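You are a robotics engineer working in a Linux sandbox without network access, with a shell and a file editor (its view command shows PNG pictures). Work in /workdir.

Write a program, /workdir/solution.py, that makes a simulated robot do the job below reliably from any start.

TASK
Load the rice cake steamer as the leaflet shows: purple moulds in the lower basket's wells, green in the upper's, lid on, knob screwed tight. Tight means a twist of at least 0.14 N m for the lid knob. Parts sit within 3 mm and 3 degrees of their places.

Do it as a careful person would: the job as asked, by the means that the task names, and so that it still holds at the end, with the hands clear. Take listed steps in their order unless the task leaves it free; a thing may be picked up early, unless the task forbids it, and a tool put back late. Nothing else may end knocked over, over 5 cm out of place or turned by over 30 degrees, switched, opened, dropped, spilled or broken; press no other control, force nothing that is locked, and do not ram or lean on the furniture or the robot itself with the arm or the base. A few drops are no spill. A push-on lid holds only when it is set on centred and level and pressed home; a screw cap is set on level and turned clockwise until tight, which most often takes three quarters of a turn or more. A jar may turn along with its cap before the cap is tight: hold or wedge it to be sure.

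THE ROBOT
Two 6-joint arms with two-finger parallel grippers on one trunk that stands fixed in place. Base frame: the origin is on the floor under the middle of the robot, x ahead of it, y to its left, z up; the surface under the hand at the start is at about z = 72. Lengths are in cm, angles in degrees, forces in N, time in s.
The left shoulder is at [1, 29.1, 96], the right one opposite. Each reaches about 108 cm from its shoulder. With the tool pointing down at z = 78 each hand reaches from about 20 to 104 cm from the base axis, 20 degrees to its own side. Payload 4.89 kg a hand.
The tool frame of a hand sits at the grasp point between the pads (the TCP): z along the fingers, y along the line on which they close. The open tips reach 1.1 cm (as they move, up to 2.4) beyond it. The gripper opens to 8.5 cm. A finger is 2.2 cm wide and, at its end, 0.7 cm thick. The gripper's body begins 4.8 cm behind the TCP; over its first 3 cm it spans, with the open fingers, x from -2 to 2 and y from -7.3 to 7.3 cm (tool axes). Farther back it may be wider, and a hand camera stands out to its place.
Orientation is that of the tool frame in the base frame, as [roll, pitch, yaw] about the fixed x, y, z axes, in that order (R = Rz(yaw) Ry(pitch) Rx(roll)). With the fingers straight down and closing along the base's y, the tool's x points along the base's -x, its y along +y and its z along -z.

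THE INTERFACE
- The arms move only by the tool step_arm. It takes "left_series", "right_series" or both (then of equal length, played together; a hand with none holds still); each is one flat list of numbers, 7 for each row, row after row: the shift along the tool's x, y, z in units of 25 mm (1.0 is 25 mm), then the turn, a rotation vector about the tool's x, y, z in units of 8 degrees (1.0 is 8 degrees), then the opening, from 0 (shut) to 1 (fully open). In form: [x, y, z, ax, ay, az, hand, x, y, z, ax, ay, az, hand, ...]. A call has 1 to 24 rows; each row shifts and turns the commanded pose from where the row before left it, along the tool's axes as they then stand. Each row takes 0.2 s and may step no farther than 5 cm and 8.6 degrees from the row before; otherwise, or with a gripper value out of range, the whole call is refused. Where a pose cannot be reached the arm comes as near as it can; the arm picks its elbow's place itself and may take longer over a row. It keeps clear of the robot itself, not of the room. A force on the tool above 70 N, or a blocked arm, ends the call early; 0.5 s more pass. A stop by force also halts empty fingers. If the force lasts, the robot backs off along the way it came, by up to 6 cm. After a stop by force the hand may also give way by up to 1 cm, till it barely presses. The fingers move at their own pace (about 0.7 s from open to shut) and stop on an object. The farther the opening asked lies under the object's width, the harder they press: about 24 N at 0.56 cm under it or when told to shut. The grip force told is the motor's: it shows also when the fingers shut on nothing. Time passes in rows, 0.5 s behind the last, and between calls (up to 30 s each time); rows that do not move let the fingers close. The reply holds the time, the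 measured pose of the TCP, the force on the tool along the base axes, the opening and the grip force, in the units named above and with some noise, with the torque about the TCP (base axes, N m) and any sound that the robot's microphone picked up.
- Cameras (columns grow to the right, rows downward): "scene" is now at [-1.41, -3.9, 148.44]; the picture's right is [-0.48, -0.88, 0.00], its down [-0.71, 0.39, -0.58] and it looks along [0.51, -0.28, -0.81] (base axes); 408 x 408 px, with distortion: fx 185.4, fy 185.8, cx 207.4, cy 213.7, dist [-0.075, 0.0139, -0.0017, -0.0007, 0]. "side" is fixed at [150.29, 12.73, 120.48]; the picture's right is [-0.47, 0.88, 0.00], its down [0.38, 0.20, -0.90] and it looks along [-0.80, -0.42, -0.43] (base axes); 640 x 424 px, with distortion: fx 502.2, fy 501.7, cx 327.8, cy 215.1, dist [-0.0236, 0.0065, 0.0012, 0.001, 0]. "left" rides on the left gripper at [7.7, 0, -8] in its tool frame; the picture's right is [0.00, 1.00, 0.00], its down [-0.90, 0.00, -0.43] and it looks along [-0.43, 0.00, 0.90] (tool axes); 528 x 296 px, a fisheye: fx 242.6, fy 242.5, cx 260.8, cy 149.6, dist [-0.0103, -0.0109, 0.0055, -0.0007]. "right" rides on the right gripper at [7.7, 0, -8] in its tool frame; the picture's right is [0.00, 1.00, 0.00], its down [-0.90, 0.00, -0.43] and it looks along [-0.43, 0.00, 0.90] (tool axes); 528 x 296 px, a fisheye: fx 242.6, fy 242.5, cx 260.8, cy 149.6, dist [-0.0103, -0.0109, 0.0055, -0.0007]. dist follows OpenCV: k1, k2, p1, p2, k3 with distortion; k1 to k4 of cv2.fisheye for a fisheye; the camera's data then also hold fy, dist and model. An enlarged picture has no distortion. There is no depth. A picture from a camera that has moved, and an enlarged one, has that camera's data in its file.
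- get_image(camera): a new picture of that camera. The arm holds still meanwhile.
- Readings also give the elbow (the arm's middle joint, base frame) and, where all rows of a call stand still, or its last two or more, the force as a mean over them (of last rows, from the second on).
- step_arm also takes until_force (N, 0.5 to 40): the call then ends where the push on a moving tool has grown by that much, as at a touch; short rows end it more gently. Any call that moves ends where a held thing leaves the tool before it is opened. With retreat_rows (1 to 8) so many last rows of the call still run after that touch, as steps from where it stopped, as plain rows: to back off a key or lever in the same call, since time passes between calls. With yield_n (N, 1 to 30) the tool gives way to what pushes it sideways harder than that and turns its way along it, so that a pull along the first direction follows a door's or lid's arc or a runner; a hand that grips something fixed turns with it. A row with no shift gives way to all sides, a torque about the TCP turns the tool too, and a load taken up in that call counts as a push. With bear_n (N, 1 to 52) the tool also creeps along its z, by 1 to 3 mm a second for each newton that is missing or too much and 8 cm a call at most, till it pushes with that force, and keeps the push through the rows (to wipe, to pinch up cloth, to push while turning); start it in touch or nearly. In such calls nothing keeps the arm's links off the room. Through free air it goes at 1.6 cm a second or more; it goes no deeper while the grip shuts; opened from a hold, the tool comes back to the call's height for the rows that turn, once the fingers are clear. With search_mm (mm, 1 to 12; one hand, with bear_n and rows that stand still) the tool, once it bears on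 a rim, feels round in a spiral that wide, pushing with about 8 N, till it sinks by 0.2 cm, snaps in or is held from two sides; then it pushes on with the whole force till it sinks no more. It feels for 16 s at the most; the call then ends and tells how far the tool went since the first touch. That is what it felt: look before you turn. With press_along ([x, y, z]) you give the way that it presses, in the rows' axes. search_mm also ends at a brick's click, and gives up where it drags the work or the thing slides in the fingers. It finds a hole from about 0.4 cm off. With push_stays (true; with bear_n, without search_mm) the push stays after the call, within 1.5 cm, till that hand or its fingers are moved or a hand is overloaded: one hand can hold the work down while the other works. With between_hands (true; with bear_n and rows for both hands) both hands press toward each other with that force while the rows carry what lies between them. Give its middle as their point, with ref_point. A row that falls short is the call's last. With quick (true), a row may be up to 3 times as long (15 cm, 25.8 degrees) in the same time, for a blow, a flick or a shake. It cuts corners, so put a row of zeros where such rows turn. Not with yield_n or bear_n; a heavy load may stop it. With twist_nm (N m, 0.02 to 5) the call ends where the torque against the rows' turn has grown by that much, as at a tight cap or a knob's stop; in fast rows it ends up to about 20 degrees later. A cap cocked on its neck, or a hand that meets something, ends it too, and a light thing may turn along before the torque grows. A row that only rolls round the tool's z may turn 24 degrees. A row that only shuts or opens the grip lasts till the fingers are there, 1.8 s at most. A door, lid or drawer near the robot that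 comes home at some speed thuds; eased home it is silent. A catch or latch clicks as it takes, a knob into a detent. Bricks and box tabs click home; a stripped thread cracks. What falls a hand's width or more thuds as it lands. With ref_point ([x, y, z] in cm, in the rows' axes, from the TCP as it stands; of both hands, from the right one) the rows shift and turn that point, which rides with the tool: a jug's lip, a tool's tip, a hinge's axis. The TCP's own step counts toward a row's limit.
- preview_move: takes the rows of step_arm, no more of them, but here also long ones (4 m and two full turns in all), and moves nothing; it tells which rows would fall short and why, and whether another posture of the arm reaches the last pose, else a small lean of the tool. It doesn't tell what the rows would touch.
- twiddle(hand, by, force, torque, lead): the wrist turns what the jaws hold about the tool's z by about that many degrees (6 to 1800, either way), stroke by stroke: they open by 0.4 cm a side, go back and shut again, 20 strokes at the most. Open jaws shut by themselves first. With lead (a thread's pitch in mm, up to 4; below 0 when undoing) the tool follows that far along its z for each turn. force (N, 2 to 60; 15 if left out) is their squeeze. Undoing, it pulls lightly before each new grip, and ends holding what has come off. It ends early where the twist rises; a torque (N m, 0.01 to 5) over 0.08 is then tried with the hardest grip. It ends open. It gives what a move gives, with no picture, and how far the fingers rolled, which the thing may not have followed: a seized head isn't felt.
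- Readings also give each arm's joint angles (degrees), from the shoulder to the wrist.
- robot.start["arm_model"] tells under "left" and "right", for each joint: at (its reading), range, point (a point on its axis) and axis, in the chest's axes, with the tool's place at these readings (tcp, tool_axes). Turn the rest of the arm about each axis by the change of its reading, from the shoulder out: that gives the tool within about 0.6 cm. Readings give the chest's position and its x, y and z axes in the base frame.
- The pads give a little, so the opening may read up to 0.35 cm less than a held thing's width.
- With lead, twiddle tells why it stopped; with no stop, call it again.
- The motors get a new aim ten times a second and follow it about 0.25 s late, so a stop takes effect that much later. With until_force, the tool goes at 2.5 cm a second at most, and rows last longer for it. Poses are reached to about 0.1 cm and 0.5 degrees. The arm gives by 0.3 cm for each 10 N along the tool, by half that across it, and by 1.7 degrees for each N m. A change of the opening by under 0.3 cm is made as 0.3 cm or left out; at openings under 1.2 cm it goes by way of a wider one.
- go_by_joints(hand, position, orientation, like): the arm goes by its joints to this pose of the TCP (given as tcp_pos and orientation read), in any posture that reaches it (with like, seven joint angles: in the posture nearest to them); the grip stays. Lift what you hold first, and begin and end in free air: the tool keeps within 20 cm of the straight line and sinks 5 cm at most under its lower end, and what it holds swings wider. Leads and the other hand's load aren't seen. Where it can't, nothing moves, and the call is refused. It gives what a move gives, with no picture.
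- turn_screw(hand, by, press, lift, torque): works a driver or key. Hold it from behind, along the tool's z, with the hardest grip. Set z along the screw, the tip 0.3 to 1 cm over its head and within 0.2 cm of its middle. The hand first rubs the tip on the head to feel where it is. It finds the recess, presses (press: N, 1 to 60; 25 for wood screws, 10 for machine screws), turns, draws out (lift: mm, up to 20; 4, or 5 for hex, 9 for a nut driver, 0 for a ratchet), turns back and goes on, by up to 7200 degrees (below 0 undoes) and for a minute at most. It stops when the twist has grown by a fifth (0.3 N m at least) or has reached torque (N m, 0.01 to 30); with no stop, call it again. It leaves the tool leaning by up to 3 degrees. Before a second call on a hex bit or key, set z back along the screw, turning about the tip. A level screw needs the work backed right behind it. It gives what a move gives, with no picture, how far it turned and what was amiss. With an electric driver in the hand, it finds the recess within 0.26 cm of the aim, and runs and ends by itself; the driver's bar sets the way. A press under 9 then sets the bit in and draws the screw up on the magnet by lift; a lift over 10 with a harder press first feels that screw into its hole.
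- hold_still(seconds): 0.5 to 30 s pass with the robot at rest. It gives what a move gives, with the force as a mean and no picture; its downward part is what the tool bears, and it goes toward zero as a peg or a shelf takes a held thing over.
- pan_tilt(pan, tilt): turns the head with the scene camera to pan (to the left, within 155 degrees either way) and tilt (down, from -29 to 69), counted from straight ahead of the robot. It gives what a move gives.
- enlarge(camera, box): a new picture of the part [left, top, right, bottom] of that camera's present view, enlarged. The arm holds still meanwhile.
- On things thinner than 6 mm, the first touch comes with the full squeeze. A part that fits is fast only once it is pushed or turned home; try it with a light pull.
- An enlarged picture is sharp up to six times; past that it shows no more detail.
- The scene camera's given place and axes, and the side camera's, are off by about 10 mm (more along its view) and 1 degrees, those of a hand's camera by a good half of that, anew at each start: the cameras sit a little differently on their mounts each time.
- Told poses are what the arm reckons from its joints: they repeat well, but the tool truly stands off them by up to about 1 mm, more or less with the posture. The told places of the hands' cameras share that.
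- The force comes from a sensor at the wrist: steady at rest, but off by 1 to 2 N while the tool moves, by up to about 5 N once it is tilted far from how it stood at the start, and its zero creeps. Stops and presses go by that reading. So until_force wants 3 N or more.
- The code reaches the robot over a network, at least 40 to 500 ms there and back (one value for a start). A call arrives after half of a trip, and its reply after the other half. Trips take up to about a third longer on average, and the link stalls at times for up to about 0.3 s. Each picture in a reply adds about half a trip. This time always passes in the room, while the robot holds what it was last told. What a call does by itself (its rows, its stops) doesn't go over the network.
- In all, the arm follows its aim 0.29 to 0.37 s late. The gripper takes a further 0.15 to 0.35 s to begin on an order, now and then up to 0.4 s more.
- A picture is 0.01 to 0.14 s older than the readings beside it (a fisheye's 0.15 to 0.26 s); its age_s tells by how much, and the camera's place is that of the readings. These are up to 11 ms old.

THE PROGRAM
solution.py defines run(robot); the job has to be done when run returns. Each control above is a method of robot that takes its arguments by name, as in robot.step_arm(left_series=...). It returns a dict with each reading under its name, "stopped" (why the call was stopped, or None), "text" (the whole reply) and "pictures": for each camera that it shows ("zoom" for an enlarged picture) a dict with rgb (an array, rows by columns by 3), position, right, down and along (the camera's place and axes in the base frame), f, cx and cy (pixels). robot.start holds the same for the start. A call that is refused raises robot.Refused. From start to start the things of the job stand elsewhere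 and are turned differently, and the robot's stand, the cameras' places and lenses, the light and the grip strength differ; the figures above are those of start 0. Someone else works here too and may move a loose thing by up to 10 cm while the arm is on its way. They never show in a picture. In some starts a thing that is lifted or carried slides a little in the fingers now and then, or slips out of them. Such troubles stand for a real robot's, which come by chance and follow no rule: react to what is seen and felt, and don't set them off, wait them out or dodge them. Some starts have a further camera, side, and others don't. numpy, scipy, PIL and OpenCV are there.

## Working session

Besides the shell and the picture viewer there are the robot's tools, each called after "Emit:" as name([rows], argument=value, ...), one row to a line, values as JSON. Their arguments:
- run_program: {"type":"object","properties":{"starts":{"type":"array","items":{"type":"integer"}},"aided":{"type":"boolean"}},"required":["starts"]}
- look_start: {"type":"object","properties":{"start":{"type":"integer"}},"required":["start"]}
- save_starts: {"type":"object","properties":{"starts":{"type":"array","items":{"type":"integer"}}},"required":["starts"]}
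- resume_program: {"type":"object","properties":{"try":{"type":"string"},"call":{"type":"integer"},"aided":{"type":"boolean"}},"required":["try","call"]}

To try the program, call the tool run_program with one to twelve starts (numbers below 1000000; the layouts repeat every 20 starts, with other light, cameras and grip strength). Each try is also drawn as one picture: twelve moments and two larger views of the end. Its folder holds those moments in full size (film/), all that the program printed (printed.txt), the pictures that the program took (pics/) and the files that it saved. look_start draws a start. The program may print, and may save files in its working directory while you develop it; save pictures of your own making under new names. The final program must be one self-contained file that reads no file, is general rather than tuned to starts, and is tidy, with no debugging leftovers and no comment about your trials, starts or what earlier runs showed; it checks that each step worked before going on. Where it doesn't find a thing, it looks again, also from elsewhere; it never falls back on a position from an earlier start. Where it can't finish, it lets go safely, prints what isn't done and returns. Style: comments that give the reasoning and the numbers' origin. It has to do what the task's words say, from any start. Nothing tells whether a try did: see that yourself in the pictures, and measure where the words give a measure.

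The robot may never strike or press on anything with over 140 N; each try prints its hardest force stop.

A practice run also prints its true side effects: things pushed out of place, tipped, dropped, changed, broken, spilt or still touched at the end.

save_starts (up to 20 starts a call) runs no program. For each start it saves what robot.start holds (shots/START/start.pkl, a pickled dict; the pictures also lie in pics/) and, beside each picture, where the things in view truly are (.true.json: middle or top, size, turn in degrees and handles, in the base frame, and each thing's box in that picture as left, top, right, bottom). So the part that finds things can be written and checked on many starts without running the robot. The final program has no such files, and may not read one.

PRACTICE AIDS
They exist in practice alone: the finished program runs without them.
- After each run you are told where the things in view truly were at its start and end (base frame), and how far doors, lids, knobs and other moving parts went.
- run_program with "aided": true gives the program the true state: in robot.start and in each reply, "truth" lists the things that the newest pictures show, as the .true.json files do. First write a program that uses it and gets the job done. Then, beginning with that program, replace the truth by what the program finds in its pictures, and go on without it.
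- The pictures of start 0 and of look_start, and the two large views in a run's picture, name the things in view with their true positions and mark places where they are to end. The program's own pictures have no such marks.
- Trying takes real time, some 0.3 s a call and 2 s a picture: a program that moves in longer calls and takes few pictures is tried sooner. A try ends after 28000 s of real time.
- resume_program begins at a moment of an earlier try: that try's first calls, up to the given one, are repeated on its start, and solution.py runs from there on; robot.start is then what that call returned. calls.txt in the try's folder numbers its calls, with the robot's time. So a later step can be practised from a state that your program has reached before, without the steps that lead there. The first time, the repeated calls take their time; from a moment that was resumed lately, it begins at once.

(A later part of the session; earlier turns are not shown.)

Emit:
run_program(starts=[612,613,614,615,616,617,618,619])

```text
start 612: the program ran to its end; ended at 706 s after 326 calls; force stops 0; side effects: none; picture: runs/054_start612/film.png
truly, at the start (base frame, cm): steamer pot middle [72.0, -32.7, 74.7], turned -180.0 degrees; steamer basket middle [95.2, -35.9, 74.4], turned 142.0 degrees; purple cake mould middle [84.5, -19.1, 73.4], turned 6.0 degrees; purple cake mould middle [91.9, -18.9, 73.4], turned -82.0 degrees; purple cake mould middle [64.8, -12.3, 73.4], turned -39.0 degrees; purple cake mould middle [74.4, -17.5, 73.4], turned -39.0 degrees; purple cake mould middle [89.0, -12.2, 73.4], turned -54.0 degrees; steamer basket middle [48.5, -35.9, 74.4], turned -142.0 degrees; green cake mould middle [41.0, -11.8, 73.4],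 turned 66.0 degrees; green cake mould middle [30.7, -16.5, 73.4], turned -32.0 degrees; green cake mould middle [51.6, -16.8, 73.4], turned -75.0 degrees; green cake mould middle [37.9, -18.5, 73.4], turned 178.0 degrees; green cake mould middle [51.4, -10.7, 73.4], turned -79.0 degrees; steamer lid middle [105.8, -19.3, 73.9], turned 173.0 degrees; lid knob middle [29.4, -28.4, 73.4], turned 52.0 degrees; steamer leaflet middle [70.5, -54.3, 85.3], turned -180.0 degrees
truly, at the end (base frame, cm): steamer pot middle [72.0, -32.6, 74.7], turned 180.0 degrees; steamer basket middle [72.0, -32.6, 79.1], turned 180.0 degrees; purple cake mould middle [74.8, -29.0, 78.5], turned 49.0 degrees; purple cake mould middle [72.1, -37.3, 78.5], turned -102.0 degrees; purple cake mould middle [67.6, -34.0, 78.5], turned -169.0 degrees; purple cake mould middle [69.4, -28.9, 78.5], turned -110.0 degrees; purple cake mould middle [76.4, -34.1, 78.5], turned -164.0 degrees; steamer basket middle [72.1, -32.6, 83.2], turned 180.0 degrees; green cake mould middle [74.9, -28.8, 82.6], turned 136.0 degrees; green cake mould middle [67.8, -34.0, 82.6], turned -170.0 degrees; green cake mould middle [76.4, -34.1, 82.6], turned -19.0 degrees; green cake mould middle [69.4, -28.9, 82.6], turned -122.0 degrees; green cake mould middle [72.0, -37.2, 82.6], turned -110.0 degrees; steamer lid middle [72.1, -32.6, 86.8], turned 167.0 degrees; lid knob middle [72.1, -32.6, 89.1], turned 121.0 degrees; steamer leaflet middle [70.5, -54.3, 85.3], turned -180.0 degrees
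Trying again: the knob slipped from the fingers.
The knob is tight at 0.23 N m.
The steamer is loaded and closed.

start 613: the program ran to its end; ended at 599 s after 307 calls; force stops 0; side effects: none; picture: runs/054_start613/film.png
truly, at the start (base frame, cm): steamer pot middle [72.0, -32.7, 74.7], turned -180.0 degrees; steamer basket middle [95.2, -35.9, 74.4], turned 142.0 degrees; purple cake mould middle [73.5, -12.2, 73.4], turned -89.0 degrees; purple cake mould middle [84.3, -15.7, 73.4], turned 89.0 degrees; purple cake mould middle [53.8, -18.5, 73.4], turned -67.0 degrees; purple cake mould middle [70.7, -19.1, 73.4], turned -100.0 degrees; purple cake mould middle [36.1, -18.7, 73.4], turned 23.0 degrees; steamer basket middle [48.5, -35.9, 74.4], turned -142.0 degrees; green cake mould middle [44.4, -18.4, 73.4], turned 136.0 degrees; green cake mould middle [64.0, -17.6, 73.4], turned 177.0 degrees; green cake mould middle [57.3, -10.7, 73.4], turned -98.0 degrees; green cake mould middle [27.7, -20.7, 73.4], turned 86.0 degrees; green cake mould middle [46.9, -11.5, 73.4], turned -76.0 degrees; steamer lid middle [106.3, -19.2, 73.9], turned 174.0 degrees; lid knob middle [31.6, -40.0, 73.4], turned 102.0 degrees; steamer leaflet middle [72.0, -53.8, 85.3], turned -180.0 degrees
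truly, at the end (base frame, cm): steamer pot middle [72.1, -32.7, 74.7], turned 180.0 degrees; steamer basket middle [72.2, -32.6, 79.1], turned -180.0 degrees; purple cake mould middle [76.5, -34.1, 78.5], turned 151.0 degrees; purple cake mould middle [72.1, -37.3, 78.5], turned 59.0 degrees; purple cake mould middle [69.4, -28.9, 78.5], turned 2.0 degrees; purple cake mould middle [74.8, -28.9, 78.5], turned -151.0 degrees; purple cake mould middle [67.7, -34.2, 78.5], turned 73.0 degrees; steamer basket middle [72.1, -32.7, 83.2], turned 180.0 degrees; green cake mould middle [69.3, -28.9, 82.6], turned -163.0 degrees; green cake mould middle [72.0, -37.2, 82.6], turned -173.0 degrees; green cake mould middle [76.5, -34.2, 82.6], turned -19.0 degrees; green cake mould middle [67.7, -34.1, 82.6], turned -44.0 degrees; green cake mould middle [74.9, -28.9, 82.6], turned -7.0 degrees; steamer lid middle [72.0, -32.7, 86.8], turned 167.0 degrees; lid knob middle [72.0, -32.7, 89.1], turned 39.0 degrees; steamer leaflet middle [72.0, -53.8, 85.3], turned -180.0 degrees
The knob is tight at 0.23 N m.
The steamer is loaded and closed.

start 614: the program ran to its end; ended at 639 s after 307 calls; force stops 0; side effects: none; picture: runs/054_start614/film.png
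truly, at the start (base frame, cm): steamer pot middle [69.8, -34.0, 74.7], turned 180.0 degrees; steamer basket middle [95.2, -35.9, 74.4], turned 142.0 degrees; purple cake mould middle [64.6, -19.4, 73.4], turned 34.0 degrees; purple cake mould middle [77.5, -18.3, 73.4], turned 75.0 degrees; purple cake mould middle [44.7, -20.0, 73.4], turned 69.0 degrees; purple cake mould middle [55.2, -35.3, 73.4], turned 133.0 degrees; purple cake mould middle [90.3, -18.0, 73.4], turned 173.0 degrees; steamer basket middle [33.3, -40.7, 74.4], turned -70.0 degrees; green cake mould middle [51.4, -20.6, 73.4], turned -34.0 degrees; green cake mould middle [63.0, -12.8, 73.4], turned 161.0 degrees; green cake mould middle [36.2, -22.5, 73.4], turned -75.0 degrees; green cake mould middle [29.4, -21.4, 73.4], turned 102.0 degrees; green cake mould middle [36.8, -13.9, 73.4], turned -119.0 degrees; steamer lid middle [107.0, -19.1, 73.9], turned -179.0 degrees; lid knob middle [29.1, -15.6, 73.4], turned -95.0 degrees; steamer leaflet middle [72.0, -53.8, 85.3], turned -180.0 degrees
truly, at the end (base frame, cm): steamer pot middle [69.8, -33.9, 74.7], turned 180.0 degrees; steamer basket middle [70.0, -33.9, 79.1], turned 180.0 degrees; purple cake mould middle [72.6, -30.2, 78.5], turned -56.0 degrees; purple cake mould middle [74.3, -35.4, 78.5], turned -45.0 degrees; purple cake mould middle [65.5, -35.4, 78.5], turned 120.0 degrees; purple cake mould middle [67.2, -30.2, 78.5], turned 92.0 degrees; purple cake mould middle [69.9, -38.6, 78.5], turned 142.0 degrees; steamer basket middle [69.9, -33.8, 83.2], turned 180.0 degrees; green cake mould middle [74.2, -35.3, 82.6], turned -154.0 degrees; green cake mould middle [70.0, -38.5, 82.6], turned 131.0 degrees; green cake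 mould middle [67.1, -30.2, 82.6], turned -15.0 degrees; green cake mould middle [65.5, -35.3, 82.6], turned 171.0 degrees; green cake mould middle [72.6, -30.0, 82.6], turned 130.0 degrees; steamer lid middle [69.9, -33.9, 86.8], turned 178.0 degrees; lid knob middle [69.9, -33.9, 89.1], turned -180.0 degrees; steamer leaflet middle [72.0, -53.8, 85.3], turned -180.0 degrees
The knob is tight at 0.25 N m.
The steamer is loaded and closed.

start 615: the program ran to its end; ended at 644 s after 355 calls; force stops 0; side effects: none; picture: runs/054_start615/film.png
truly, at the start (base frame, cm): steamer pot middle [72.0, -27.7, 74.7], turned -180.0 degrees; steamer basket middle [95.2, -30.9, 74.4], turned 142.0 degrees; purple cake mould middle [81.9, -7.3, 73.4], turned -15.0 degrees; purple cake mould middle [91.8, -11.8, 73.4], turned -141.0 degrees; purple cake mould middle [77.6, -15.2, 73.4], turned 70.0 degrees; purple cake mould middle [51.7, -13.2, 73.4], turned -92.0 degrees; purple cake mould middle [66.8, -13.2, 73.4], turned 12.0 degrees; steamer basket middle [48.5, -30.9, 74.4], turned -142.0 degrees; green cake mould middle [58.6, -7.4, 73.4], turned -129.0 degrees; green cake mould middle [44.1, -6.7, 73.4], turned 174.0 degrees; green cake mould middle [34.9, -13.7, 73.4], turned -164.0 degrees; green cake mould middle [30.2, -24.7, 73.4], turned -70.0 degrees; green cake mould middle [74.1, -7.6, 73.4], turned 139.0 degrees; steamer lid middle [107.6, -15.2, 73.9], turned 176.0 degrees; lid knob middle [31.4, -36.5, 73.4], turned 157.0 degrees; steamer leaflet middle [72.8, -49.4, 85.3], turned -180.0 degrees
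truly, at the end (base frame, cm): steamer pot middle [72.0, -27.7, 74.7], turned -180.0 degrees; steamer basket middle [72.0, -27.6, 79.1], turned -180.0 degrees; purple cake mould middle [76.3, -29.0, 78.5], turned 45.0 degrees; purple cake mould middle [72.1, -32.3, 78.5], turned -162.0 degrees; purple cake mould middle [74.8, -23.8, 78.5], turned 70.0 degrees; purple cake mould middle [67.6, -29.1, 78.5], turned 138.0 degrees; purple cake mould middle [69.3, -23.8, 78.5], turned 91.0 degrees; steamer basket middle [72.0, -27.7, 83.2], turned -180.0 degrees; green cake mould middle [76.4, -29.1, 82.6], turned -69.0 degrees; green cake mould middle [74.8, -23.8, 82.6], turned -116.0 degrees; green cake mould middle [69.3, -23.8, 82.6], turned -104.0 degrees; green cake mould middle [67.7, -29.1, 82.6], turned 170.0 degrees; green cake mould middle [72.0, -32.2, 82.6], turned 109.0 degrees; steamer lid middle [108.2, -20.3, 73.9], turned 177.0 degrees; lid knob middle [31.4, -36.5, 73.4], turned 157.0 degrees; steamer leaflet middle [72.8, -49.4, 85.3], turned -180.0 degrees
Trying again: the lid is not where it was.
Trying again: there is no room to grip the lid.
Trying again: there is no room to grip the lid.
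Trying again: there is no room to grip the lid.
Trying again: there is no room to grip the lid.
Trying again: there is no room to grip the lid.
Trying again: there is no room to grip the lid.
Stopped: there is no room to grip the lid. Not done: the lid, the knob.

start 616: the program ran to its end; ended at 620 s after 317 calls; force stops 0; side effects: none; picture: runs/054_start616/film.png
truly, at the start (base frame, cm): steamer pot middle [70.6, -32.5, 74.7], turned -177.0 degrees; steamer basket middle [97.2, -35.5, 74.4], turned 148.0 degrees; purple cake mould middle [66.5, -13.7, 73.4], turned 121.0 degrees; purple cake mould middle [93.6, -13.0, 73.4], turned 106.0 degrees; purple cake mould middle [59.4, -13.2, 73.4], turned 78.0 degrees; purple cake mould middle [80.8, -13.9, 73.4], turned 12.0 degrees; purple cake mould middle [41.5, -11.8, 73.4], turned -120.0 degrees; steamer basket middle [47.3, -32.8, 74.4], turned -5.0 degrees; green cake mould middle [32.7, -14.6, 73.4], turned -49.0 degrees; green cake mould middle [52.8, -17.7, 73.4], turned -33.0 degrees; green cake mould middle [30.1, -32.1, 73.4], turned 11.0 degrees; green cake mould middle [29.2, -22.6, 73.4], turned -155.0 degrees; green cake mould middle [50.2, -9.7, 73.4], turned 160.0 degrees; steamer lid middle [107.2, -19.7, 73.9], turned -180.0 degrees; lid knob middle [40.0, -48.4, 73.4], turned 83.0 degrees; steamer leaflet middle [72.0, -53.8, 85.3], turned -180.0 degrees
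truly, at the end (base frame, cm): steamer pot middle [70.6, -32.5, 74.7], turned -178.0 degrees; steamer basket middle [70.6, -32.5, 79.1], turned -177.0 degrees; purple cake mould middle [73.1, -28.6, 78.5], turned 161.0 degrees; purple cake mould middle [70.8, -37.1, 78.5], turned 56.0 degrees; purple cake mould middle [67.7, -28.9, 78.5], turned 138.0 degrees; purple cake mould middle [74.9, -33.7, 78.5], turned 82.0 degrees; purple cake mould middle [66.2, -34.2, 78.5], turned -70.0 degrees; steamer basket middle [70.7, -32.5, 83.2], turned -177.0 degrees; green cake mould middle [73.2, -28.6, 82.6], turned 21.0 degrees; green cake mould middle [75.1, -33.7, 82.6], turned -134.0 degrees; green cake mould middle [66.3, -34.2, 82.6], turned -119.0 degrees; green cake mould middle [67.7, -28.8, 82.6], turned -95.0 degrees; green cake mould middle [70.8, -37.1, 82.6], turned 170.0 degrees; steamer lid middle [70.7, -32.5, 86.8], turned 169.0 degrees; lid knob middle [70.7, -32.5, 89.1], turned 1.0 degrees; steamer leaflet middle [72.0, -53.8, 85.3], turned -180.0 degrees
The knob is tight at 0.23 N m.
The steamer is loaded and closed.

start 617: the program ran to its end; ended at 677 s after 324 calls; force stops 0; side effects: none; picture: runs/054_start617/film.png
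truly, at the start (base frame, cm): steamer pot middle [72.0, -32.7, 74.7], turned -180.0 degrees; steamer basket middle [96.8, -34.6, 74.4], turned 146.0 degrees; purple cake mould middle [81.6, -13.7, 73.4], turned -50.0 degrees; purple cake mould middle [92.2, -17.3, 73.4], turned 44.0 degrees; purple cake mould middle [91.9, -9.9, 73.4], turned -55.0 degrees; purple cake mould middle [42.1, -15.2, 73.4], turned 26.0 degrees; purple cake mould middle [34.5, -12.4, 73.4], turned -96.0 degrees; steamer basket middle [48.5, -35.9, 74.4], turned -142.0 degrees; green cake mould middle [29.2, -39.8, 73.4], turned -149.0 degrees; green cake mould middle [64.2, -16.3, 73.4], turned 73.0 degrees; green cake mould middle [71.2, -12.5, 73.4], turned 126.0 degrees; green cake mould middle [30.4, -19.3, 73.4], turned -47.0 degrees; green cake mould middle [49.1, -13.1, 73.4], turned -94.0 degrees; steamer lid middle [107.2, -19.7, 73.9], turned -180.0 degrees; lid knob middle [30.7, -32.6, 73.4], turned 143.0 degrees; steamer leaflet middle [72.0, -53.8, 85.3], turned -180.0 degrees
truly, at the end (base frame, cm): steamer pot middle [72.0, -32.7, 74.7], turned 180.0 degrees; steamer basket middle [72.1, -32.6, 79.1], turned 180.0 degrees; purple cake mould middle [74.8, -29.0, 78.5], turned 10.0 degrees; purple cake mould middle [76.5, -34.1, 78.5], turned -76.0 degrees; purple cake mould middle [72.1, -37.2, 78.5], turned -85.0 degrees; purple cake mould middle [69.4, -28.9, 78.5], turned 96.0 degrees; purple cake mould middle [67.6, -34.0, 78.5], turned 134.0 degrees; steamer basket middle [72.1, -32.7, 83.2], turned 180.0 degrees; green cake mould middle [67.7, -34.1, 82.6], turned 150.0 degrees; green cake mould middle [76.5, -34.1, 82.6], turned 154.0 degrees; green cake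 mould middle [72.1, -37.3, 82.6], turned 165.0 degrees; green cake mould middle [69.4, -28.9, 82.6], turned 13.0 degrees; green cake mould middle [74.7, -29.0, 82.6], turned -86.0 degrees; steamer lid middle [72.1, -32.7, 86.8], turned 171.0 degrees; lid knob middle [72.1, -32.7, 89.1], turned 78.0 degrees; steamer leaflet middle [72.0, -53.8, 85.3], turned -180.0 degrees
Trying again: the fingers missed the green mould.
The knob is tight at 0.22 N m.
The steamer is loaded and closed.

start 618: the program ran to its end; ended at 707 s after 331 calls; force stops 0; side effects: none; picture: runs/054_start618/film.png
truly, at the start (base frame, cm): steamer pot middle [72.0, -27.7, 74.7], turned -180.0 degrees; steamer basket middle [96.5, -30.3, 74.4], turned 140.0 degrees; purple cake mould middle [75.2, -6.4, 73.4], turned -46.0 degrees; purple cake mould middle [91.9, -8.5, 73.4], turned -148.0 degrees; purple cake mould middle [84.6, -9.1, 73.4], turned -28.0 degrees; purple cake mould middle [77.5, -13.1, 73.4], turned 167.0 degrees; purple cake mould middle [62.6, -11.2, 73.4], turned -132.0 degrees; steamer basket middle [48.5, -30.9, 74.4], turned -142.0 degrees; green cake mould middle [46.8, -8.1, 73.4], turned -170.0 degrees; green cake mould middle [28.6, -17.1, 73.4], turned -108.0 degrees; green cake mould middle [29.4, -7.9, 73.4], turned -112.0 degrees; green cake mould middle [39.5, -8.8, 73.4], turned 122.0 degrees; green cake mould middle [55.3, -8.7, 73.4], turned -145.0 degrees; steamer lid middle [106.5, -13.6, 73.9], turned -180.0 degrees; lid knob middle [30.9, -26.5, 73.4], turned -159.0 degrees; steamer leaflet middle [72.0, -48.8, 85.3], turned -180.0 degrees
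truly, at the end (base frame, cm): steamer pot middle [72.0, -27.7, 74.7], turned 180.0 degrees; steamer basket middle [72.0, -27.7, 79.1], turned -180.0 degrees; purple cake mould middle [74.7, -23.9, 78.5], turned -156.0 degrees; purple cake mould middle [72.1, -32.4, 78.5], turned -179.0 degrees; purple cake mould middle [76.4, -29.1, 78.5], turned 32.0 degrees; purple cake mould middle [69.3, -24.0, 78.5], turned -164.0 degrees; purple cake mould middle [67.7, -29.2, 78.5], turned 98.0 degrees; steamer basket middle [72.0, -27.7, 83.2], turned -180.0 degrees; green cake mould middle [76.5, -29.1, 82.6], turned -111.0 degrees; green cake mould middle [67.6, -29.2, 82.6], turned 121.0 degrees; green cake mould middle [69.3, -23.9, 82.6], turned -62.0 degrees; green cake mould middle [74.8, -23.9, 82.6], turned -166.0 degrees; green cake mould middle [72.1, -32.3, 82.6], turned -175.0 degrees; steamer lid middle [72.1, -27.7, 86.8], turned 177.0 degrees; lid knob middle [72.1, -27.7, 89.1], turned 135.0 degrees; steamer leaflet middle [72.0, -48.8, 85.3], turned -180.0 degrees
The knob is tight at 0.24 N m.
The steamer is loaded and closed.

start 619: the program ran to its end; ended at 699 s after 372 calls; force stops 0; side effects: none; picture: runs/054_start619/film.png
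truly, at the start (base frame, cm): steamer pot middle [72.0, -32.7, 74.7], turned -180.0 degrees; steamer basket middle [95.2, -35.9, 74.4], turned 142.0 degrees; purple cake mould middle [80.9, -19.0, 73.4], turned 168.0 degrees; purple cake mould middle [91.7, -17.9, 73.4], turned 160.0 degrees; purple cake mould middle [71.2, -20.2, 73.4], turned -80.0 degrees; purple cake mould middle [87.5, -10.0, 73.4], turned 122.0 degrees; purple cake mould middle [77.6, -12.4, 73.4], turned -56.0 degrees; steamer basket middle [48.5, -35.9, 74.4], turned -142.0 degrees; green cake mould middle [49.6, -15.7, 73.4], turned 135.0 degrees; green cake mould middle [37.0, -9.1, 73.4], turned 124.0 degrees; green cake mould middle [29.0, -23.4, 73.4], turned 16.0 degrees; green cake mould middle [64.0, -15.2, 73.4], turned -91.0 degrees; green cake mould middle [39.5, -18.5, 73.4], turned -123.0 degrees; steamer lid middle [108.5, -20.0, 73.9], turned 175.0 degrees; lid knob middle [27.7, -30.0, 73.4], turned 153.0 degrees; steamer leaflet middle [72.0, -53.8, 85.3], turned -180.0 degrees
truly, at the end (base frame, cm): steamer pot middle [72.0, -32.7, 74.7], turned 180.0 degrees; steamer basket middle [72.0, -32.7, 79.1], turned -180.0 degrees; purple cake mould middle [74.7, -28.9, 78.5], turned -122.0 degrees; purple cake mould middle [72.0, -37.3, 78.5], turned 140.0 degrees; purple cake mould middle [67.6, -34.1, 78.5], turned -171.0 degrees; purple cake mould middle [76.4, -34.1, 78.5], turned 2.0 degrees; purple cake mould middle [69.3, -29.0, 78.5], turned 4.0 degrees; steamer basket middle [72.1, -32.7, 83.2], turned 179.0 degrees; green cake mould middle [76.5, -34.2, 82.6], turned -166.0 degrees; green cake mould middle [74.9, -28.9, 82.6], turned -176.0 degrees; green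 cake mould middle [67.6, -34.1, 82.6], turned -105.0 degrees; green cake mould middle [72.0, -37.3, 82.6], turned -122.0 degrees; green cake mould middle [69.4, -28.9, 82.6], turned -63.0 degrees; steamer lid middle [72.1, -32.7, 86.8], turned 162.0 degrees; lid knob middle [72.1, -32.7, 89.1], turned 86.0 degrees; steamer leaflet middle [72.0, -53.8, 85.3], turned -180.0 degrees
Trying again: the fingers missed the lid.
Trying again: the fingers missed the lid.
The knob is tight at 0.22 N m.
The steamer is loaded and closed.
```

View /workdir/runs/051_start611/film.png

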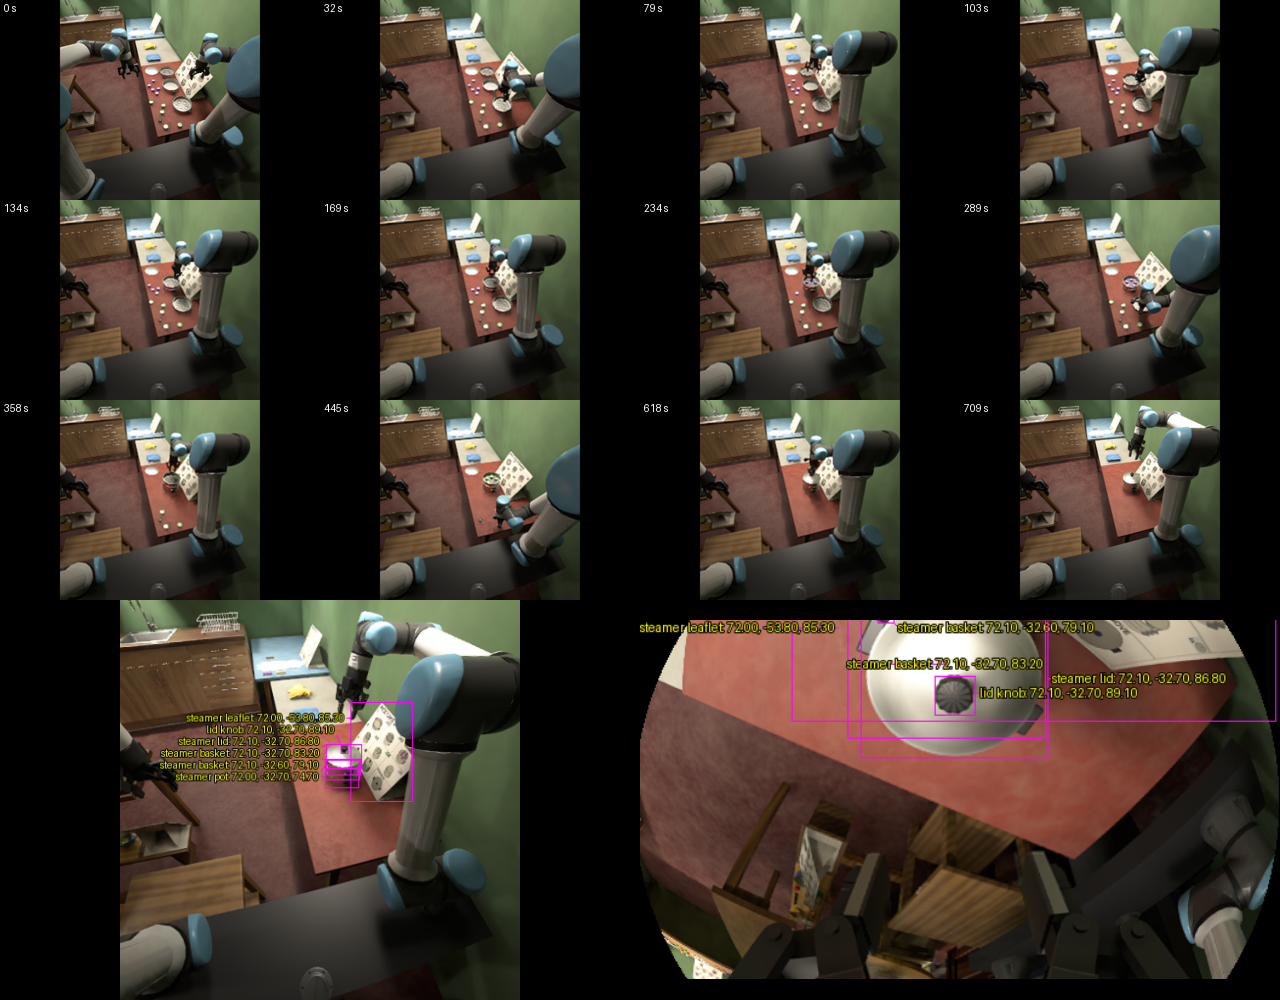

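```bash
cd /workdir && sed -n 1,117p src/c_arm.py; sed -n 183,330p src/c_arm.py
```

```text
# ---------------------------------------------------------------------------------------------
# The arm. Its measures come from robot.start["arm_model"].

ARM_BASE = np.array([6.0, -42.0, 96.0])     # on the first axis, at the shoulder's height
UPPER_ARM, FOREARM, SIDE_OFFSET, WRIST, HAND_LENGTH = 42.5, 39.2, 13.4, 10.0, 24.2
SHOULDER_RADIUS = 8.5                       # the robot keeps the hand this far from the housing
HUB = ARM_BASE + (55.0, 22.0, 0.0)          # the middle of its reach; detours bend toward it
FARTHEST = 108.0                            # from there, with the hand leaning outward
FULL_OPENING = 8.5
FINGERTIP = 2.4                             # the nearly shut fingers reach this far past the TCP


# The middles of the shoulder's housing, the elbow and the wrist's three joints; the last angle.
Posture = namedtuple('Posture', 'shoulder elbow knuckle heel wrist roll')


def posture(tool):
    """How the arm stands with its tool at a pose; None if that is out of reach.

    The arm stays in the posture that it starts in: elbow up, wrist hanging. A little is kept in
    hand at each limit that preview_move tells of: the last joint ends at 175 degrees, at an elbow
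    bend of 159 the wrist meets the shoulder, 65 degrees out of the arm's plane the hand meets the
    wrist, and 11 cm from the robot's middle the elbow meets its body.
    """
    along = tool.R[:, 2]
    wrist = tool.p - HAND_LENGTH * along
    out = wrist - ARM_BASE
    if span(out) < 1.5 * SIDE_OFFSET:       # nearer in, the first joint has to whirl round
        return None
    swing = bearing(out) - np.degrees(np.arcsin(SIDE_OFFSET / span(out)))
    ahead, left = heading(swing), heading(swing + 90)
    link = np.cross(along, left)
    link /= np.linalg.norm(link)
    knuckle = wrist - WRIST * link - SIDE_OFFSET * left
    forward, up = (knuckle - ARM_BASE) @ ahead, knuckle[2] - ARM_BASE[2]
    cosine = (forward ** 2 + up ** 2 - UPPER_ARM ** 2 - FOREARM ** 2) / (2 * UPPER_ARM * FOREARM)
    bend = np.arccos(np.clip(cosine, -1, 1))
    roll = np.degrees(np.arctan2(np.cross(-link, tool.R[:, 0]) @ along, -link @ tool.R[:, 0]))
    slope = np.arctan2(up, forward) + np.arctan2(np.sin(bend), UPPER_ARM / FOREARM + np.cos(bend))
    elbow = ARM_BASE + UPPER_ARM * (np.cos(slope) * ahead + np.sin(slope) * UP)
    if (not 12 < np.degrees(bend) < 156 or abs(roll) > 171 or abs(along @ left) > 0.86
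            or elbow[1] > -14):
        return None
    aside = SIDE_OFFSET * left
    return Posture(ARM_BASE + aside, elbow, knuckle, knuckle + aside, wrist, roll)


def balls(points, radius):
    return np.insert(np.reshape(points, (-1, 3)).astype(float), 3, radius, axis=1)


def hand_balls(opening):
    """Balls (x, y, z, radius) that fill the fingers, the gripper and the camera; tool frame."""
    y = opening / 2
    finger = np.vstack([
        balls(box_corners((-0.8, 0, 0.8), (y + 0.35,), (2.05, 1.45, 0.85)), 0.37),
        balls(box_corners((-0.55, 0.55), (y + 0.7,), (0.0, -0.9)), 0.72),
        balls(box_corners((-0.7, 0.7), (y + 1.3,), (-2.3,)), 1.2),
        balls(box_corners((-0.7, 0.7), (0.6 * y + 2.7,), (-4.3, -6.3)), 1.7)])
    # The link on a finger's outside swings out to 7.3 cm, and is still at 6.3 with the hand shut.
    link = np.linspace((y + 2.6, -2.6 - 0.3 * y), (5.6 + 0.17 * y, -6.3 - 0.56 * y), 5)
    finger = np.vstack([finger, balls([(x, *place) for x in (-0.7, 0.7) for place in link], 0.75)])
    body = [(0, 0, -9.0, 4.2), (0, 0, -11.5, 4.5), (0, 0, -14.0, 4.8), (0, 0, -19.0, 4.8)]
    camera = [(4.5, 0, -11.0, 2.8), (8.2, 0, -9.0, 3.0)]
    socket = balls(box_corners((-4.5,), (-1.2, 1.2), (-9.7, -11.7)), 2.1)   # opposite the camera
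    return np.vstack([finger, finger * (1, -1, 1, 1), body, camera, socket])


def link_balls(arm):
    """Balls along the forearm and the wrist's housings, 1 cm too large; base frame."""
    return np.vstack([balls(np.linspace(arm.elbow, arm.knuckle, 11), 6.9),
                      balls(np.linspace(arm.knuckle, arm.heel, 4), 6.2),
                      balls(np.linspace(1.2 * arm.heel - 0.2 * arm.wrist, arm.wrist, 4), 6.2)])


def between(start, goal, step, spin_axis=UP, long_way=False):
    """Poses from start (left out) to goal, at most `step` and 8 degrees apart.

    The turn is split into a spin about an axis of the tool frame and the least swing of that
    axis, so that a held part whose own axis it is stays level.
    """
    before, after = start.R @ spin_axis, goal.R @ spin_axis
    normal = np.cross(before, after)
    sine = np.linalg.norm(normal)
    swing = normal / max(sine, 1e-9) * np.degrees(np.arctan2(sine, before @ after))
    spin = turn_vector(start.R.T @ turn(-swing) @ goal.R) @ spin_axis
    if long_way:
        spin -= np.copysign(360.0, spin)
    count = int(np.ceil(max(np.linalg.norm(goal.p - start.p) / step,
                            np.hypot(spin, np.linalg.norm(swing)) / 8, 1)))
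    return [Pose(start.p + t * (goal.p - start.p),
                 turn(t * swing) @ start.R @ turn(t * spin * spin_axis))
            for t in np.arange(1, count + 1) / count]


class Arm:
    """Moves one hand through poses of the base frame."""

    def __init__(self, robot, side):
        self.robot, self.side, self.reading = robot, side, robot.start
        self.aim = self.pose            # rows are relative, so the commanded pose is tracked here
        self.opening = min(self.width, FULL_OPENING)

    def read(self, key):
        return np.array(self.reading[f'{self.side}_{key}'], float)

    @property
    def pose(self):
        axes = Rotation.from_euler('xyz', self.read('orientation'), degrees=True).as_matrix()
        return Pose(self.read('tcp_pos'), axes)

    @property
    def width(self):
        return float(self.read('gripper_width'))

# ---------------------------------------------------------------------------------------------
# What stands where, and the ways between

def climb(track, spare, height_cost):
    """The cheapest heights along a track of poses, by a shortest-path search; None if blocked."""
    start, goal = track[0], track[-1]
    heights = np.arange(min(start.p[2], goal.p[2]), max(start.p[2], goal.p[2]) + 20, 1.4)

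    def pose_at(i, k):
        return track[i].raised(heights[k] - track[i].p[2])

    first = (0, np.abs(heights - start.p[2]).argmin())
    last = (len(track) - 1, np.abs(heights - goal.p[2]).argmin())
    queue, before = [(0.0, first, first, True)], {}
    while queue:
        cost, node, parent, checked = heapq.heappop(queue)
        if node in before:
            continue
        if not checked:
            a, b = pose_at(*parent), goal if node == last else pose_at(*node)
            gaps = [spare(Pose((a.p + b.p) / 2, b.R)), spare(b)]
            if None not in gaps:        # 2 cm of room are wanted, as the arm cuts corners
                heapq.heappush(queue, (cost + 3 * max(2.0 - min(gaps), 0), node, parent, True))
            continue
        before[node] = parent
        if node == last:
            way = [goal]
            while (node := before[node]) != first:
                way.insert(0, pose_at(*node))
            return way
        for di, dk in product((0, 1), range(-2, 3)):
            i, k = node[0] + di, node[1] + dk
            if i < len(track) and 0 <= k < len(heights) and (i, k) not in before:
                step_cost = 1 + 0.03 * dk ** 2 + height_cost * k
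                heapq.heappush(queue, (cost + step_cost, (i, k), node, False))
    return None


def grope(start, goal, spare, axis):
    """For tight corners: grow ways from both ends toward random poses till two of them meet."""
    chance, line = np.random.default_rng(0), between(start, goal, 5.0, axis)
    from_start, from_goal = [[start]], [[goal]]

    def extend(ways, target):
        way = min(ways, key=lambda way: np.linalg.norm(way[-1].p - target.p)
                  + 20 * np.linalg.norm(way[-1].R - target.R))
        for pose in between(way[-1], target, 1.0, axis):
            if spare(pose) is None:
                return None
            way = way + [pose]
            ways.append(way)
        return way

    for spread in np.linspace(0.3, 1.0, 600):
        target = line[chance.integers(len(line))].raised(10 * spread)
        target = target.nudged(spread * chance.normal(0, (10, 10, 6, 25, 25, 40)))
        first, second = extend(from_start, target), extend(from_goal, target)
        if first and second:
            return first[1:] + second[-2::-1]
    return None


class Room:
    def __init__(self):
        self.table = TABLE_GUESS
        self.leaflet = None
        self.loose = []         # parts on the table
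        self.stack = []         # the pot and what has been built on it, moulds included
        self.ground = None      # an outline round the parts' first places: surely table

    def note(self, part):
        """Enter a sighting. Of two that overlap the better one holds, unless the part has moved."""
        for other in list(self.loose):
            gap = span(other.middle - part.middle)
            if gap < 0.8 * (RADIUS[other.kind] + RADIUS[part.kind]):
                moved = other.kind == part.kind and gap > 1.5
                if other.weight >= part.weight and not moved:
                    return
                self.loose.remove(other)
        self.loose.append(part)

    def stands(self, part):
        """Is it upright on the table?"""
        return not part.askew and abs(part.pose.p[2] - self.table) < 0.1

    def solids(self, skip=()):
        parts = [part for part in self.loose + self.stack if part not in skip]
        return np.vstack([part.solids() for part in parts] + [np.zeros((0, 6))])

    def clearance(self, shape, solids):
        """The least gap between some balls and the solids, the leaflet and the wall behind it."""
        points, radii = shape[:, :3], shape[:, 3]
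        distance = span(points[:, None, :2] - solids[:, :2])
        sideways = np.maximum(solids[:, 2] - distance, distance - solids[:, 3])
        upward = np.maximum(solids[:, 4] - points[:, 2:], points[:, 2:] - solids[:, 5])
        gaps = np.hypot(np.maximum(sideways, 0), np.maximum(upward, 0)).min(axis=1, initial=99.0)
        if self.leaflet is not None:
            x, y, z = self.leaflet.inverse()(points).T
            lean = np.arctan2(LEAFLET_SETBACK, LEAFLET_HEIGHT)
            # The leaflet is a wedge. A knob may roll right up to it, so little is kept in hand.
            wedge = np.max([np.abs(x) - LEAFLET_WIDTH / 2, z - LEAFLET_HEIGHT,
                            y * np.cos(lean) + z * np.sin(lean)], axis=0) - 0.3
            gaps = np.min([gaps, wedge, y + LEAFLET_DEPTH + 2.0], axis=0)
        # The table's height is known so well that a third of the usual gap will do.
        return min((gaps - radii).min(), 3 * (points[:, 2] - radii - self.table).min())

    def free_spots(self, radius):
        """Places on the table for a disc of this radius, each with the margin left round it."""
        low, high = self.ground.min(axis=0), self.ground.max(axis=0)
        solids, to_leaflet = self.solids(), self.leaflet.inverse()
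        for x, y in product(np.arange(low[0], high[0], 1.0), np.arange(low[1], high[1], 1.0)):
            spot = np.array([x, y, self.table])
            aside, before, _ = to_leaflet(spot)
            free = min((span(solids[:, :2] - spot[:2]) - solids[:, 3]).min(),
                       np.hypot(max(abs(aside) - LEAFLET_WIDTH / 2, 0), max(before, 0)))
            inside = cv2.pointPolygonTest(self.ground, (x, y), True)
            if free > radius + 0.5 and inside > 0.6 * radius:
                yield spot, free - radius

    def room_for(self, tool, hand, solids):
        """The clearance of the whole arm with a hand of these balls; -1 if it is out of reach."""
        joints = posture(tool)
        if joints is None:
            return -1.0
        shape = np.column_stack([tool(hand[:, :3]), hand[:, 3]])
        to_shoulder = np.linalg.norm(shape[:, :3] - joints.shoulder, axis=1) - shape[:, 3]
        return min(self.clearance(np.vstack([shape, link_balls(joints)]), solids),
                   to_shoulder.min() - SHOULDER_RADIUS)

    def route(self, start, goal, hand, load=None):
        """Poses of a free way from start to goal, or None. With a load (a pose in the tool frame),
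        the way keeps it level and low, so that it has not far to fall."""
        solids, step = self.solids(), 3.0 if load else 3.5
        axis = load.R[:, 2] if load and (start * load).tilt < 10 else UP
        ends = [(end.p, self.room_for(end, hand, solids) - 0.15) for end in (start, goal)]

        def spare(pose):
            """The clearance, or None if it is too small. Only near the ends may it be under 0.7."""
            gap = self.room_for(pose, hand, solids)
            least = min(0.7, *(there + 0.1 * np.linalg.norm(pose.p - end) for end, there in ends))
            return gap if gap > max(least, -0.9) else None

        for detour, long_way in product((0, 1), (False, True)):
            track = [start] + between(start, goal, step / (1 + detour), axis, long_way)
            bulge = detour * (HUB - (start.p + goal.p) / 2) / 2
            shares = np.sin(np.linspace(0, np.pi, len(track)))
            track = [pose.raised(share, bulge * (1, 1, 0)) for pose, share in zip(track, shares)]
            if span(np.diff([pose.p for pose in track], axis=0)).max() < 3.55:
```

```bash
cd /workdir && sed -n 1,242p src/e_handler.py
```

```text
# ---------------------------------------------------------------------------------------------
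# Taking and setting down

# opening before the grip, opening asked for the grip, width when held, opening to let go
Jaws = namedtuple('Jaws', 'open shut held release')
MOULD_JAWS = Jaws(5.0, 3.2, 3.8, 4.6)       # 0.6 cm under its width is a firm grip, about 24 N
JAWS = {'basket': Jaws(2.6, 0.0, 0.4, 2.0), 'lid': Jaws(2.0, 0.0, 0.58, 2.0),
        'knob': Jaws(4.6, 0.0, 3.23, 4.4), 'purple': MOULD_JAWS, 'green': MOULD_JAWS}
MOST_LEAN = 55      # beyond that the gripper's body meets the table before the fingers do


def grips(part, floor):
    """Ways to hold a part, as (cost, tool pose in the part's frame)."""
    if part.kind == 'basket':
        # Pinch the wall, clear of the handles, with the camera on either side. The pads' middles
        # go 1.45 cm under the rim. Leaning along the wall, the hand reaches a far basket.
        for lean, angle, side in product(range(0, -41, -8), range(0, 360, 10), (90, -90)):
            if 35 < angle % 180 < 145:
                place = (PAN_RADIUS - PAN_WALL / 2) * heading(angle)
                place[2] = HEIGHT['basket'] - 1.45
                axes = hand_axes(angle + side, lean)
                yield -lean / 4, Pose(place - 0.95 * axes[:, 2], axes)
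    elif part.kind == 'lid':
        # Only the stud can be gripped: the fingers' lowest corner goes down to 2 mm over its root.
        # The lid may lie beyond the reach of a plumb hand.
        for lean, yaw in product(range(0, -MOST_LEAN, -4), range(0, 360, 10)):
            axes = hand_axes(yaw, lean)
            corner = axes @ (1.1 * np.sign(lean), 0, FINGERTIP)
            yield -lean / 6, Pose((DOME_TOP + 0.2) * UP - corner, axes)
    else:
        # Pads 1.25 cm down a mould's side hold its rim well and clear the wells' rings. On the
        # knob they cover the head and stay above the shank. A lean gets the hand round the stack,
        # close to the arm's base, and at a part that has fallen over. If that lies hard against
        # something, it may have to be taken by its ends.
        widest, depth = (2.0, 1.65) if part.kind == 'knob' else (2.8, 1.15)
        axis, points = part.pose.R[:, 2], part.points
        for lean, yaw in product(range(-54, MOST_LEAN, 6), range(0, 360, 10)):
            axes = hand_axes(yaw, lean)
            _, across, along = axes.T
            tool = Pose(part.pose(widest * UP) - depth * along, axes)
            extent = (points - tool.p) @ across
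            tool = tool.raised((extent.min() + extent.max()) / 2, across)
            tips = tool(box_corners((-1.1, 1.1), (0,), (FINGERTIP,)))
            lift = max(floor + 0.25 - tips[:, 2].min(), 0)
            cost = angle_between(along, -axis) / 6 + 12 * lift + 25 * min(abs(across @ axis), 0.4)
            yield cost, part.pose.inverse() * tool.raised(lift)


def approach(part):
    """From where a part is approached: the direction, and the distance of the last look.

    From there the camera sees it past the fingers and nearly plumb.
    """
    return 5.0 if part.kind == 'lid' else 8.0, part.pose.R[:, 2] if part.kind in LARGE else UP


class Handler(Scout):
    """Picks parts up and sets them down."""

    def choose_grip(self, part, seat=None):
        """The grip with most room and least lean, or None. With a seat, it has to suit that too."""
        room, top = self.room, self.top()
        hand, solids = hand_balls(JAWS[part.kind].open), room.solids(skip=[part])
        inside = span(part.middle - top.pose.p) < PAN_RADIUS
        floor = top.pose.p[2] + FLOOR + WELL_DEPTH if inside else room.table
        best, best_score = None, -np.inf
        for cost, grip in sorted(grips(part, floor), key=lambda choice: choice[0]):
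            if 1.5 - cost < best_score:
                break
            tool = part.pose * grip
            height, way = approach(part)
            tools = [tool.raised(share * height, way) for share in (0, 0.4, 1)]
            if seat:
                tools += [seat * grip, (seat * grip).raised(4.0)]
            gap = min(room.room_for(pose, hand, solids) for pose in tools)
            score = min(gap, 1.5) - cost - 0.3 * self.turning_cost(tool)
            score -= sum(1 for axes in part.tried if axes[:, 0] @ tool.R[:, 0] > 0.8)
            if gap > 0.2 and score > best_score:
                best, best_score = grip, score
        return best

    def give_up_on(self, part, reason):
        """The part is not as it was thought to be: it has to be looked for anew."""
        self.room.loose.remove(part)
        self.lost.append(part)
        raise Trouble(reason)

    def close_in(self, part, seat):
        """Hover over a part and measure it from there. Gives a grip that has room."""
        room = self.room
        self.arm.opening = JAWS[part.kind].open
        for _ in range(3):
            grip = self.choose_grip(part, seat)
            if grip is None:
                self.give_up_on(part, f'there is no room to grip the {part}')
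            hover = (part.pose * grip).raised(*approach(part))
            self.travel(hover)
            if not room.stands(part):
                return grip     # it has fallen, and has only just been measured
            view = self.look(part.pose(hull(part.kind) * (1 if part.kind in LARGE else (3, 3, 1))))
            pose = self.refit(view, part)
            if pose is None:
                self.give_up_on(part, f'the {part} is not where it was')
            part.pose, part.weight = pose, 9.0
            self.update_room(view)
            change = hover.inverse() * (pose * grip).raised(*approach(part))
            if (np.linalg.norm(change.p) < 2.0 and np.linalg.norm(turn_vector(change.R)) < 10
                    and room.room_for(pose * grip, self.hand(), room.solids(skip=[part])) > 0.1):
                return grip
        raise Trouble(f'things keep moving round the {part}')

    def pick(self, part, seat=None):
        arm, jaws = self.arm, JAWS[part.kind]
        grip = self.close_in(part, seat)
        tool, (height, way) = part.pose * grip, approach(part)
        part.tried.append(tool.R)
        self.check(arm.straight(tool.raised(height - 3.0, way)))
        if part.kind == 'lid' and part.pose.tilt < 30:      # a steeper one would skid
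            # The stud is short: find the dome by touch, then give the pads 2 mm to close over it.
            touch = arm.feel(tool.raised(-1.2, way), 0.2)
            if touch is None or touch > 1.8:
                self.give_up_on(part, 'the lid was not felt where it was seen')
            arm.play([arm.aim.raised(0.2, way)] * 2)
        else:
            touch = arm.feel(tool, 0.5, 6.0)
            if touch is not None and touch > 0.3:
                self.give_up_on(part, f'the fingers met something above the {part}')
            self.check(arm.move([arm.aim]))
        # A fallen part may be caught off its widest place.
        fallen = part.kind not in LARGE and part.askew
        if abs(arm.grip(0.0 if fallen else jaws.shut) - jaws.held) > (1.2 if fallen else 0.25):
            self.give_up_on(part, f'the fingers missed the {part}')
        self.room.loose.remove(part)
        # Closing fingers draw a round part into their middle.
        in_hand = arm.pose.inverse() * part.pose
        in_hand.p[1] = grip.inverse().p[1]
        self.held, self.held_width = Part(part.kind, in_hand), arm.width
        # A large part that has fallen against the stack would lift it by a handle.
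        away = (part.middle - self.top().pose.p) * (1, 1, 0)
        if part.kind in LARGE and PAN_RADIUS < span(away) < PAN_RADIUS + HANDLE_END + 1:
            aside = arm.aim.raised(0.7).raised(2.5, away / span(away))
            if posture(aside):
                self.check(arm.straight(aside, 1.0))
        self.check(self.back_off(4.5, 1.5))

    def measure_held(self):
        """Correct the held part's pose in the hand, where it may have slid."""
        held = self.held
        view = self.look(self.arm.pose(held.points))
        guess = view.tool * held.pose
        if held.kind == 'basket':
            pose, holes, _ = fit_holes(view, guess, LOOSE)
            seen = len(holes) >= 30
        else:
            # Between the pads it can slide along them and swing about the line where they hold
            # it. One camera tells these apart poorly on a small part, so for those a plain slide
            # downward is believed unless the freer fit is clearly better.
            x, y, z = view.tool.R.T
            lever = np.cross(y, guess.p - guess(HEIGHT[held.kind] * UP)) * np.radians(1)
            freedom = np.array([np.r_[0.3 * x, 0, 0, 0], np.r_[0.05 * y, 0, 0, 0],
                                np.r_[0.3 * z, 0, 0, 0], 2.0 * np.r_[lever, y]])
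            pose, support = fit_edges([view], held.kind, guess, freedom, 0.6)
            if held.kind not in LARGE:
                slid = fit_edges([view], held.kind, guess, DOWNWARD, 0.6)
                if slid[1] > 0.7 * support:
                    pose, support = slid
            seen = support > 0.4
        if seen:
            held.pose = view.tool.inverse() * pose
        return seen

    def back_off(self, height, step=2.0):
        """Straight up, as far as the arm reaches."""
        arm = self.arm
        rise = next((dz for dz in np.arange(height, 0, -0.5) if posture(arm.aim.raised(dz))), 0.0)
        return arm.straight(arm.aim.raised(rise), step)

    def let_go(self, clear):
        """Open the fingers and lift them clear."""
        kind, self.held = self.held.kind, None
        self.arm.grip(JAWS[kind].release)
        self.back_off(clear)

    def spin_for(self, seat, hover, failed=()):
        """The seat of a round part, turned for the hand's room and unlike the seats that failed."""
        hand, solids = hand_balls(JAWS[self.held.kind].release), self.room.solids()
        grip = self.held.pose.inverse()

        def score(pose):
            tool = pose * grip
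            gap = min(self.room.room_for(tool.raised(dz), hand, solids) for dz in (0, hover))
            again = sum(abs(wrap(pose.yaw - other.yaw)) < 45 for other in failed)
            return min(gap, 1.0) - 0.2 * self.turning_cost(tool) - 9 * (gap < 0) - 0.5 * again

        return max((upright(seat.p, yaw) for yaw in range(0, 360, 10)), key=score)

    def lower(self, tool, gap, beyond=0.6):
        """Lower the held part to a tool pose, gently over the last `gap` and a little beyond.

        Gives how far above that pose it was felt to land; None if it never did.
        """
        arm = self.arm
        self.check(arm.straight(tool.raised(arm.aim.p[2] - tool.p[2])))
        touch = None
        if arm.aim.p[2] > tool.p[2] + gap + 1.0:
            touch = arm.feel(tool.raised(gap + 0.7), 0.5, 6.0)
        if touch is None:
            touch = arm.feel(tool.raised(-beyond))
        self.check()
        return None if touch is None else arm.pose.p[2] - tool.p[2]

    def seats(self, seat, gap):
        """Lower the held part into a seat that it enters `gap` above home. True if it sits."""
        height = self.lower(seat * self.held.pose.inverse(), gap)
        # On a rim or a well's ring it would stop 0.5 cm higher or more.
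        return height is not None and height < 0.3

    def resting_poses(self, spots):
        """Tool poses that bring the held part onto these spots, as upright as the hand can."""
        held, room = self.held, self.room
        hand, loaded, solids = hand_balls(JAWS[held.kind].release), self.hand(), room.solids()
        axis = held.pose.R[:, 2]
        wanted = np.degrees(np.arctan2(-axis[0], -axis[2]))
        leans = dict.fromkeys(np.clip(wanted, -most, most) for most in (MOST_LEAN, 45, 35, 20))

        def resting(axes, spot):
            points = held.points @ axes.T
            tool = Pose(spot - np.r_[(axes @ held.middle)[:2], points[:, 2].min()], axes)
            # Fingers that reach past a tipped part come down first; it then drops a little.
            tips = tool(box_corners((-1.2, 1.2), (0,), (FINGERTIP,)))
            return tool.raised(max(room.table + 0.3 - tips[:, 2].min(), 0))

        for lean, spot in product(leans, spots):
            tools = [resting(hand_axes(yaw, lean), spot) for yaw in range(0, 360, 20)]
            for tool in sorted(tools, key=self.turning_cost):
                if all(room.room_for(tool.raised(dz), shape, solids) > 0.3
                       for dz, shape in ((0, hand), (4, hand), (0.6, loaded))):
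                    yield tool
                    break
```

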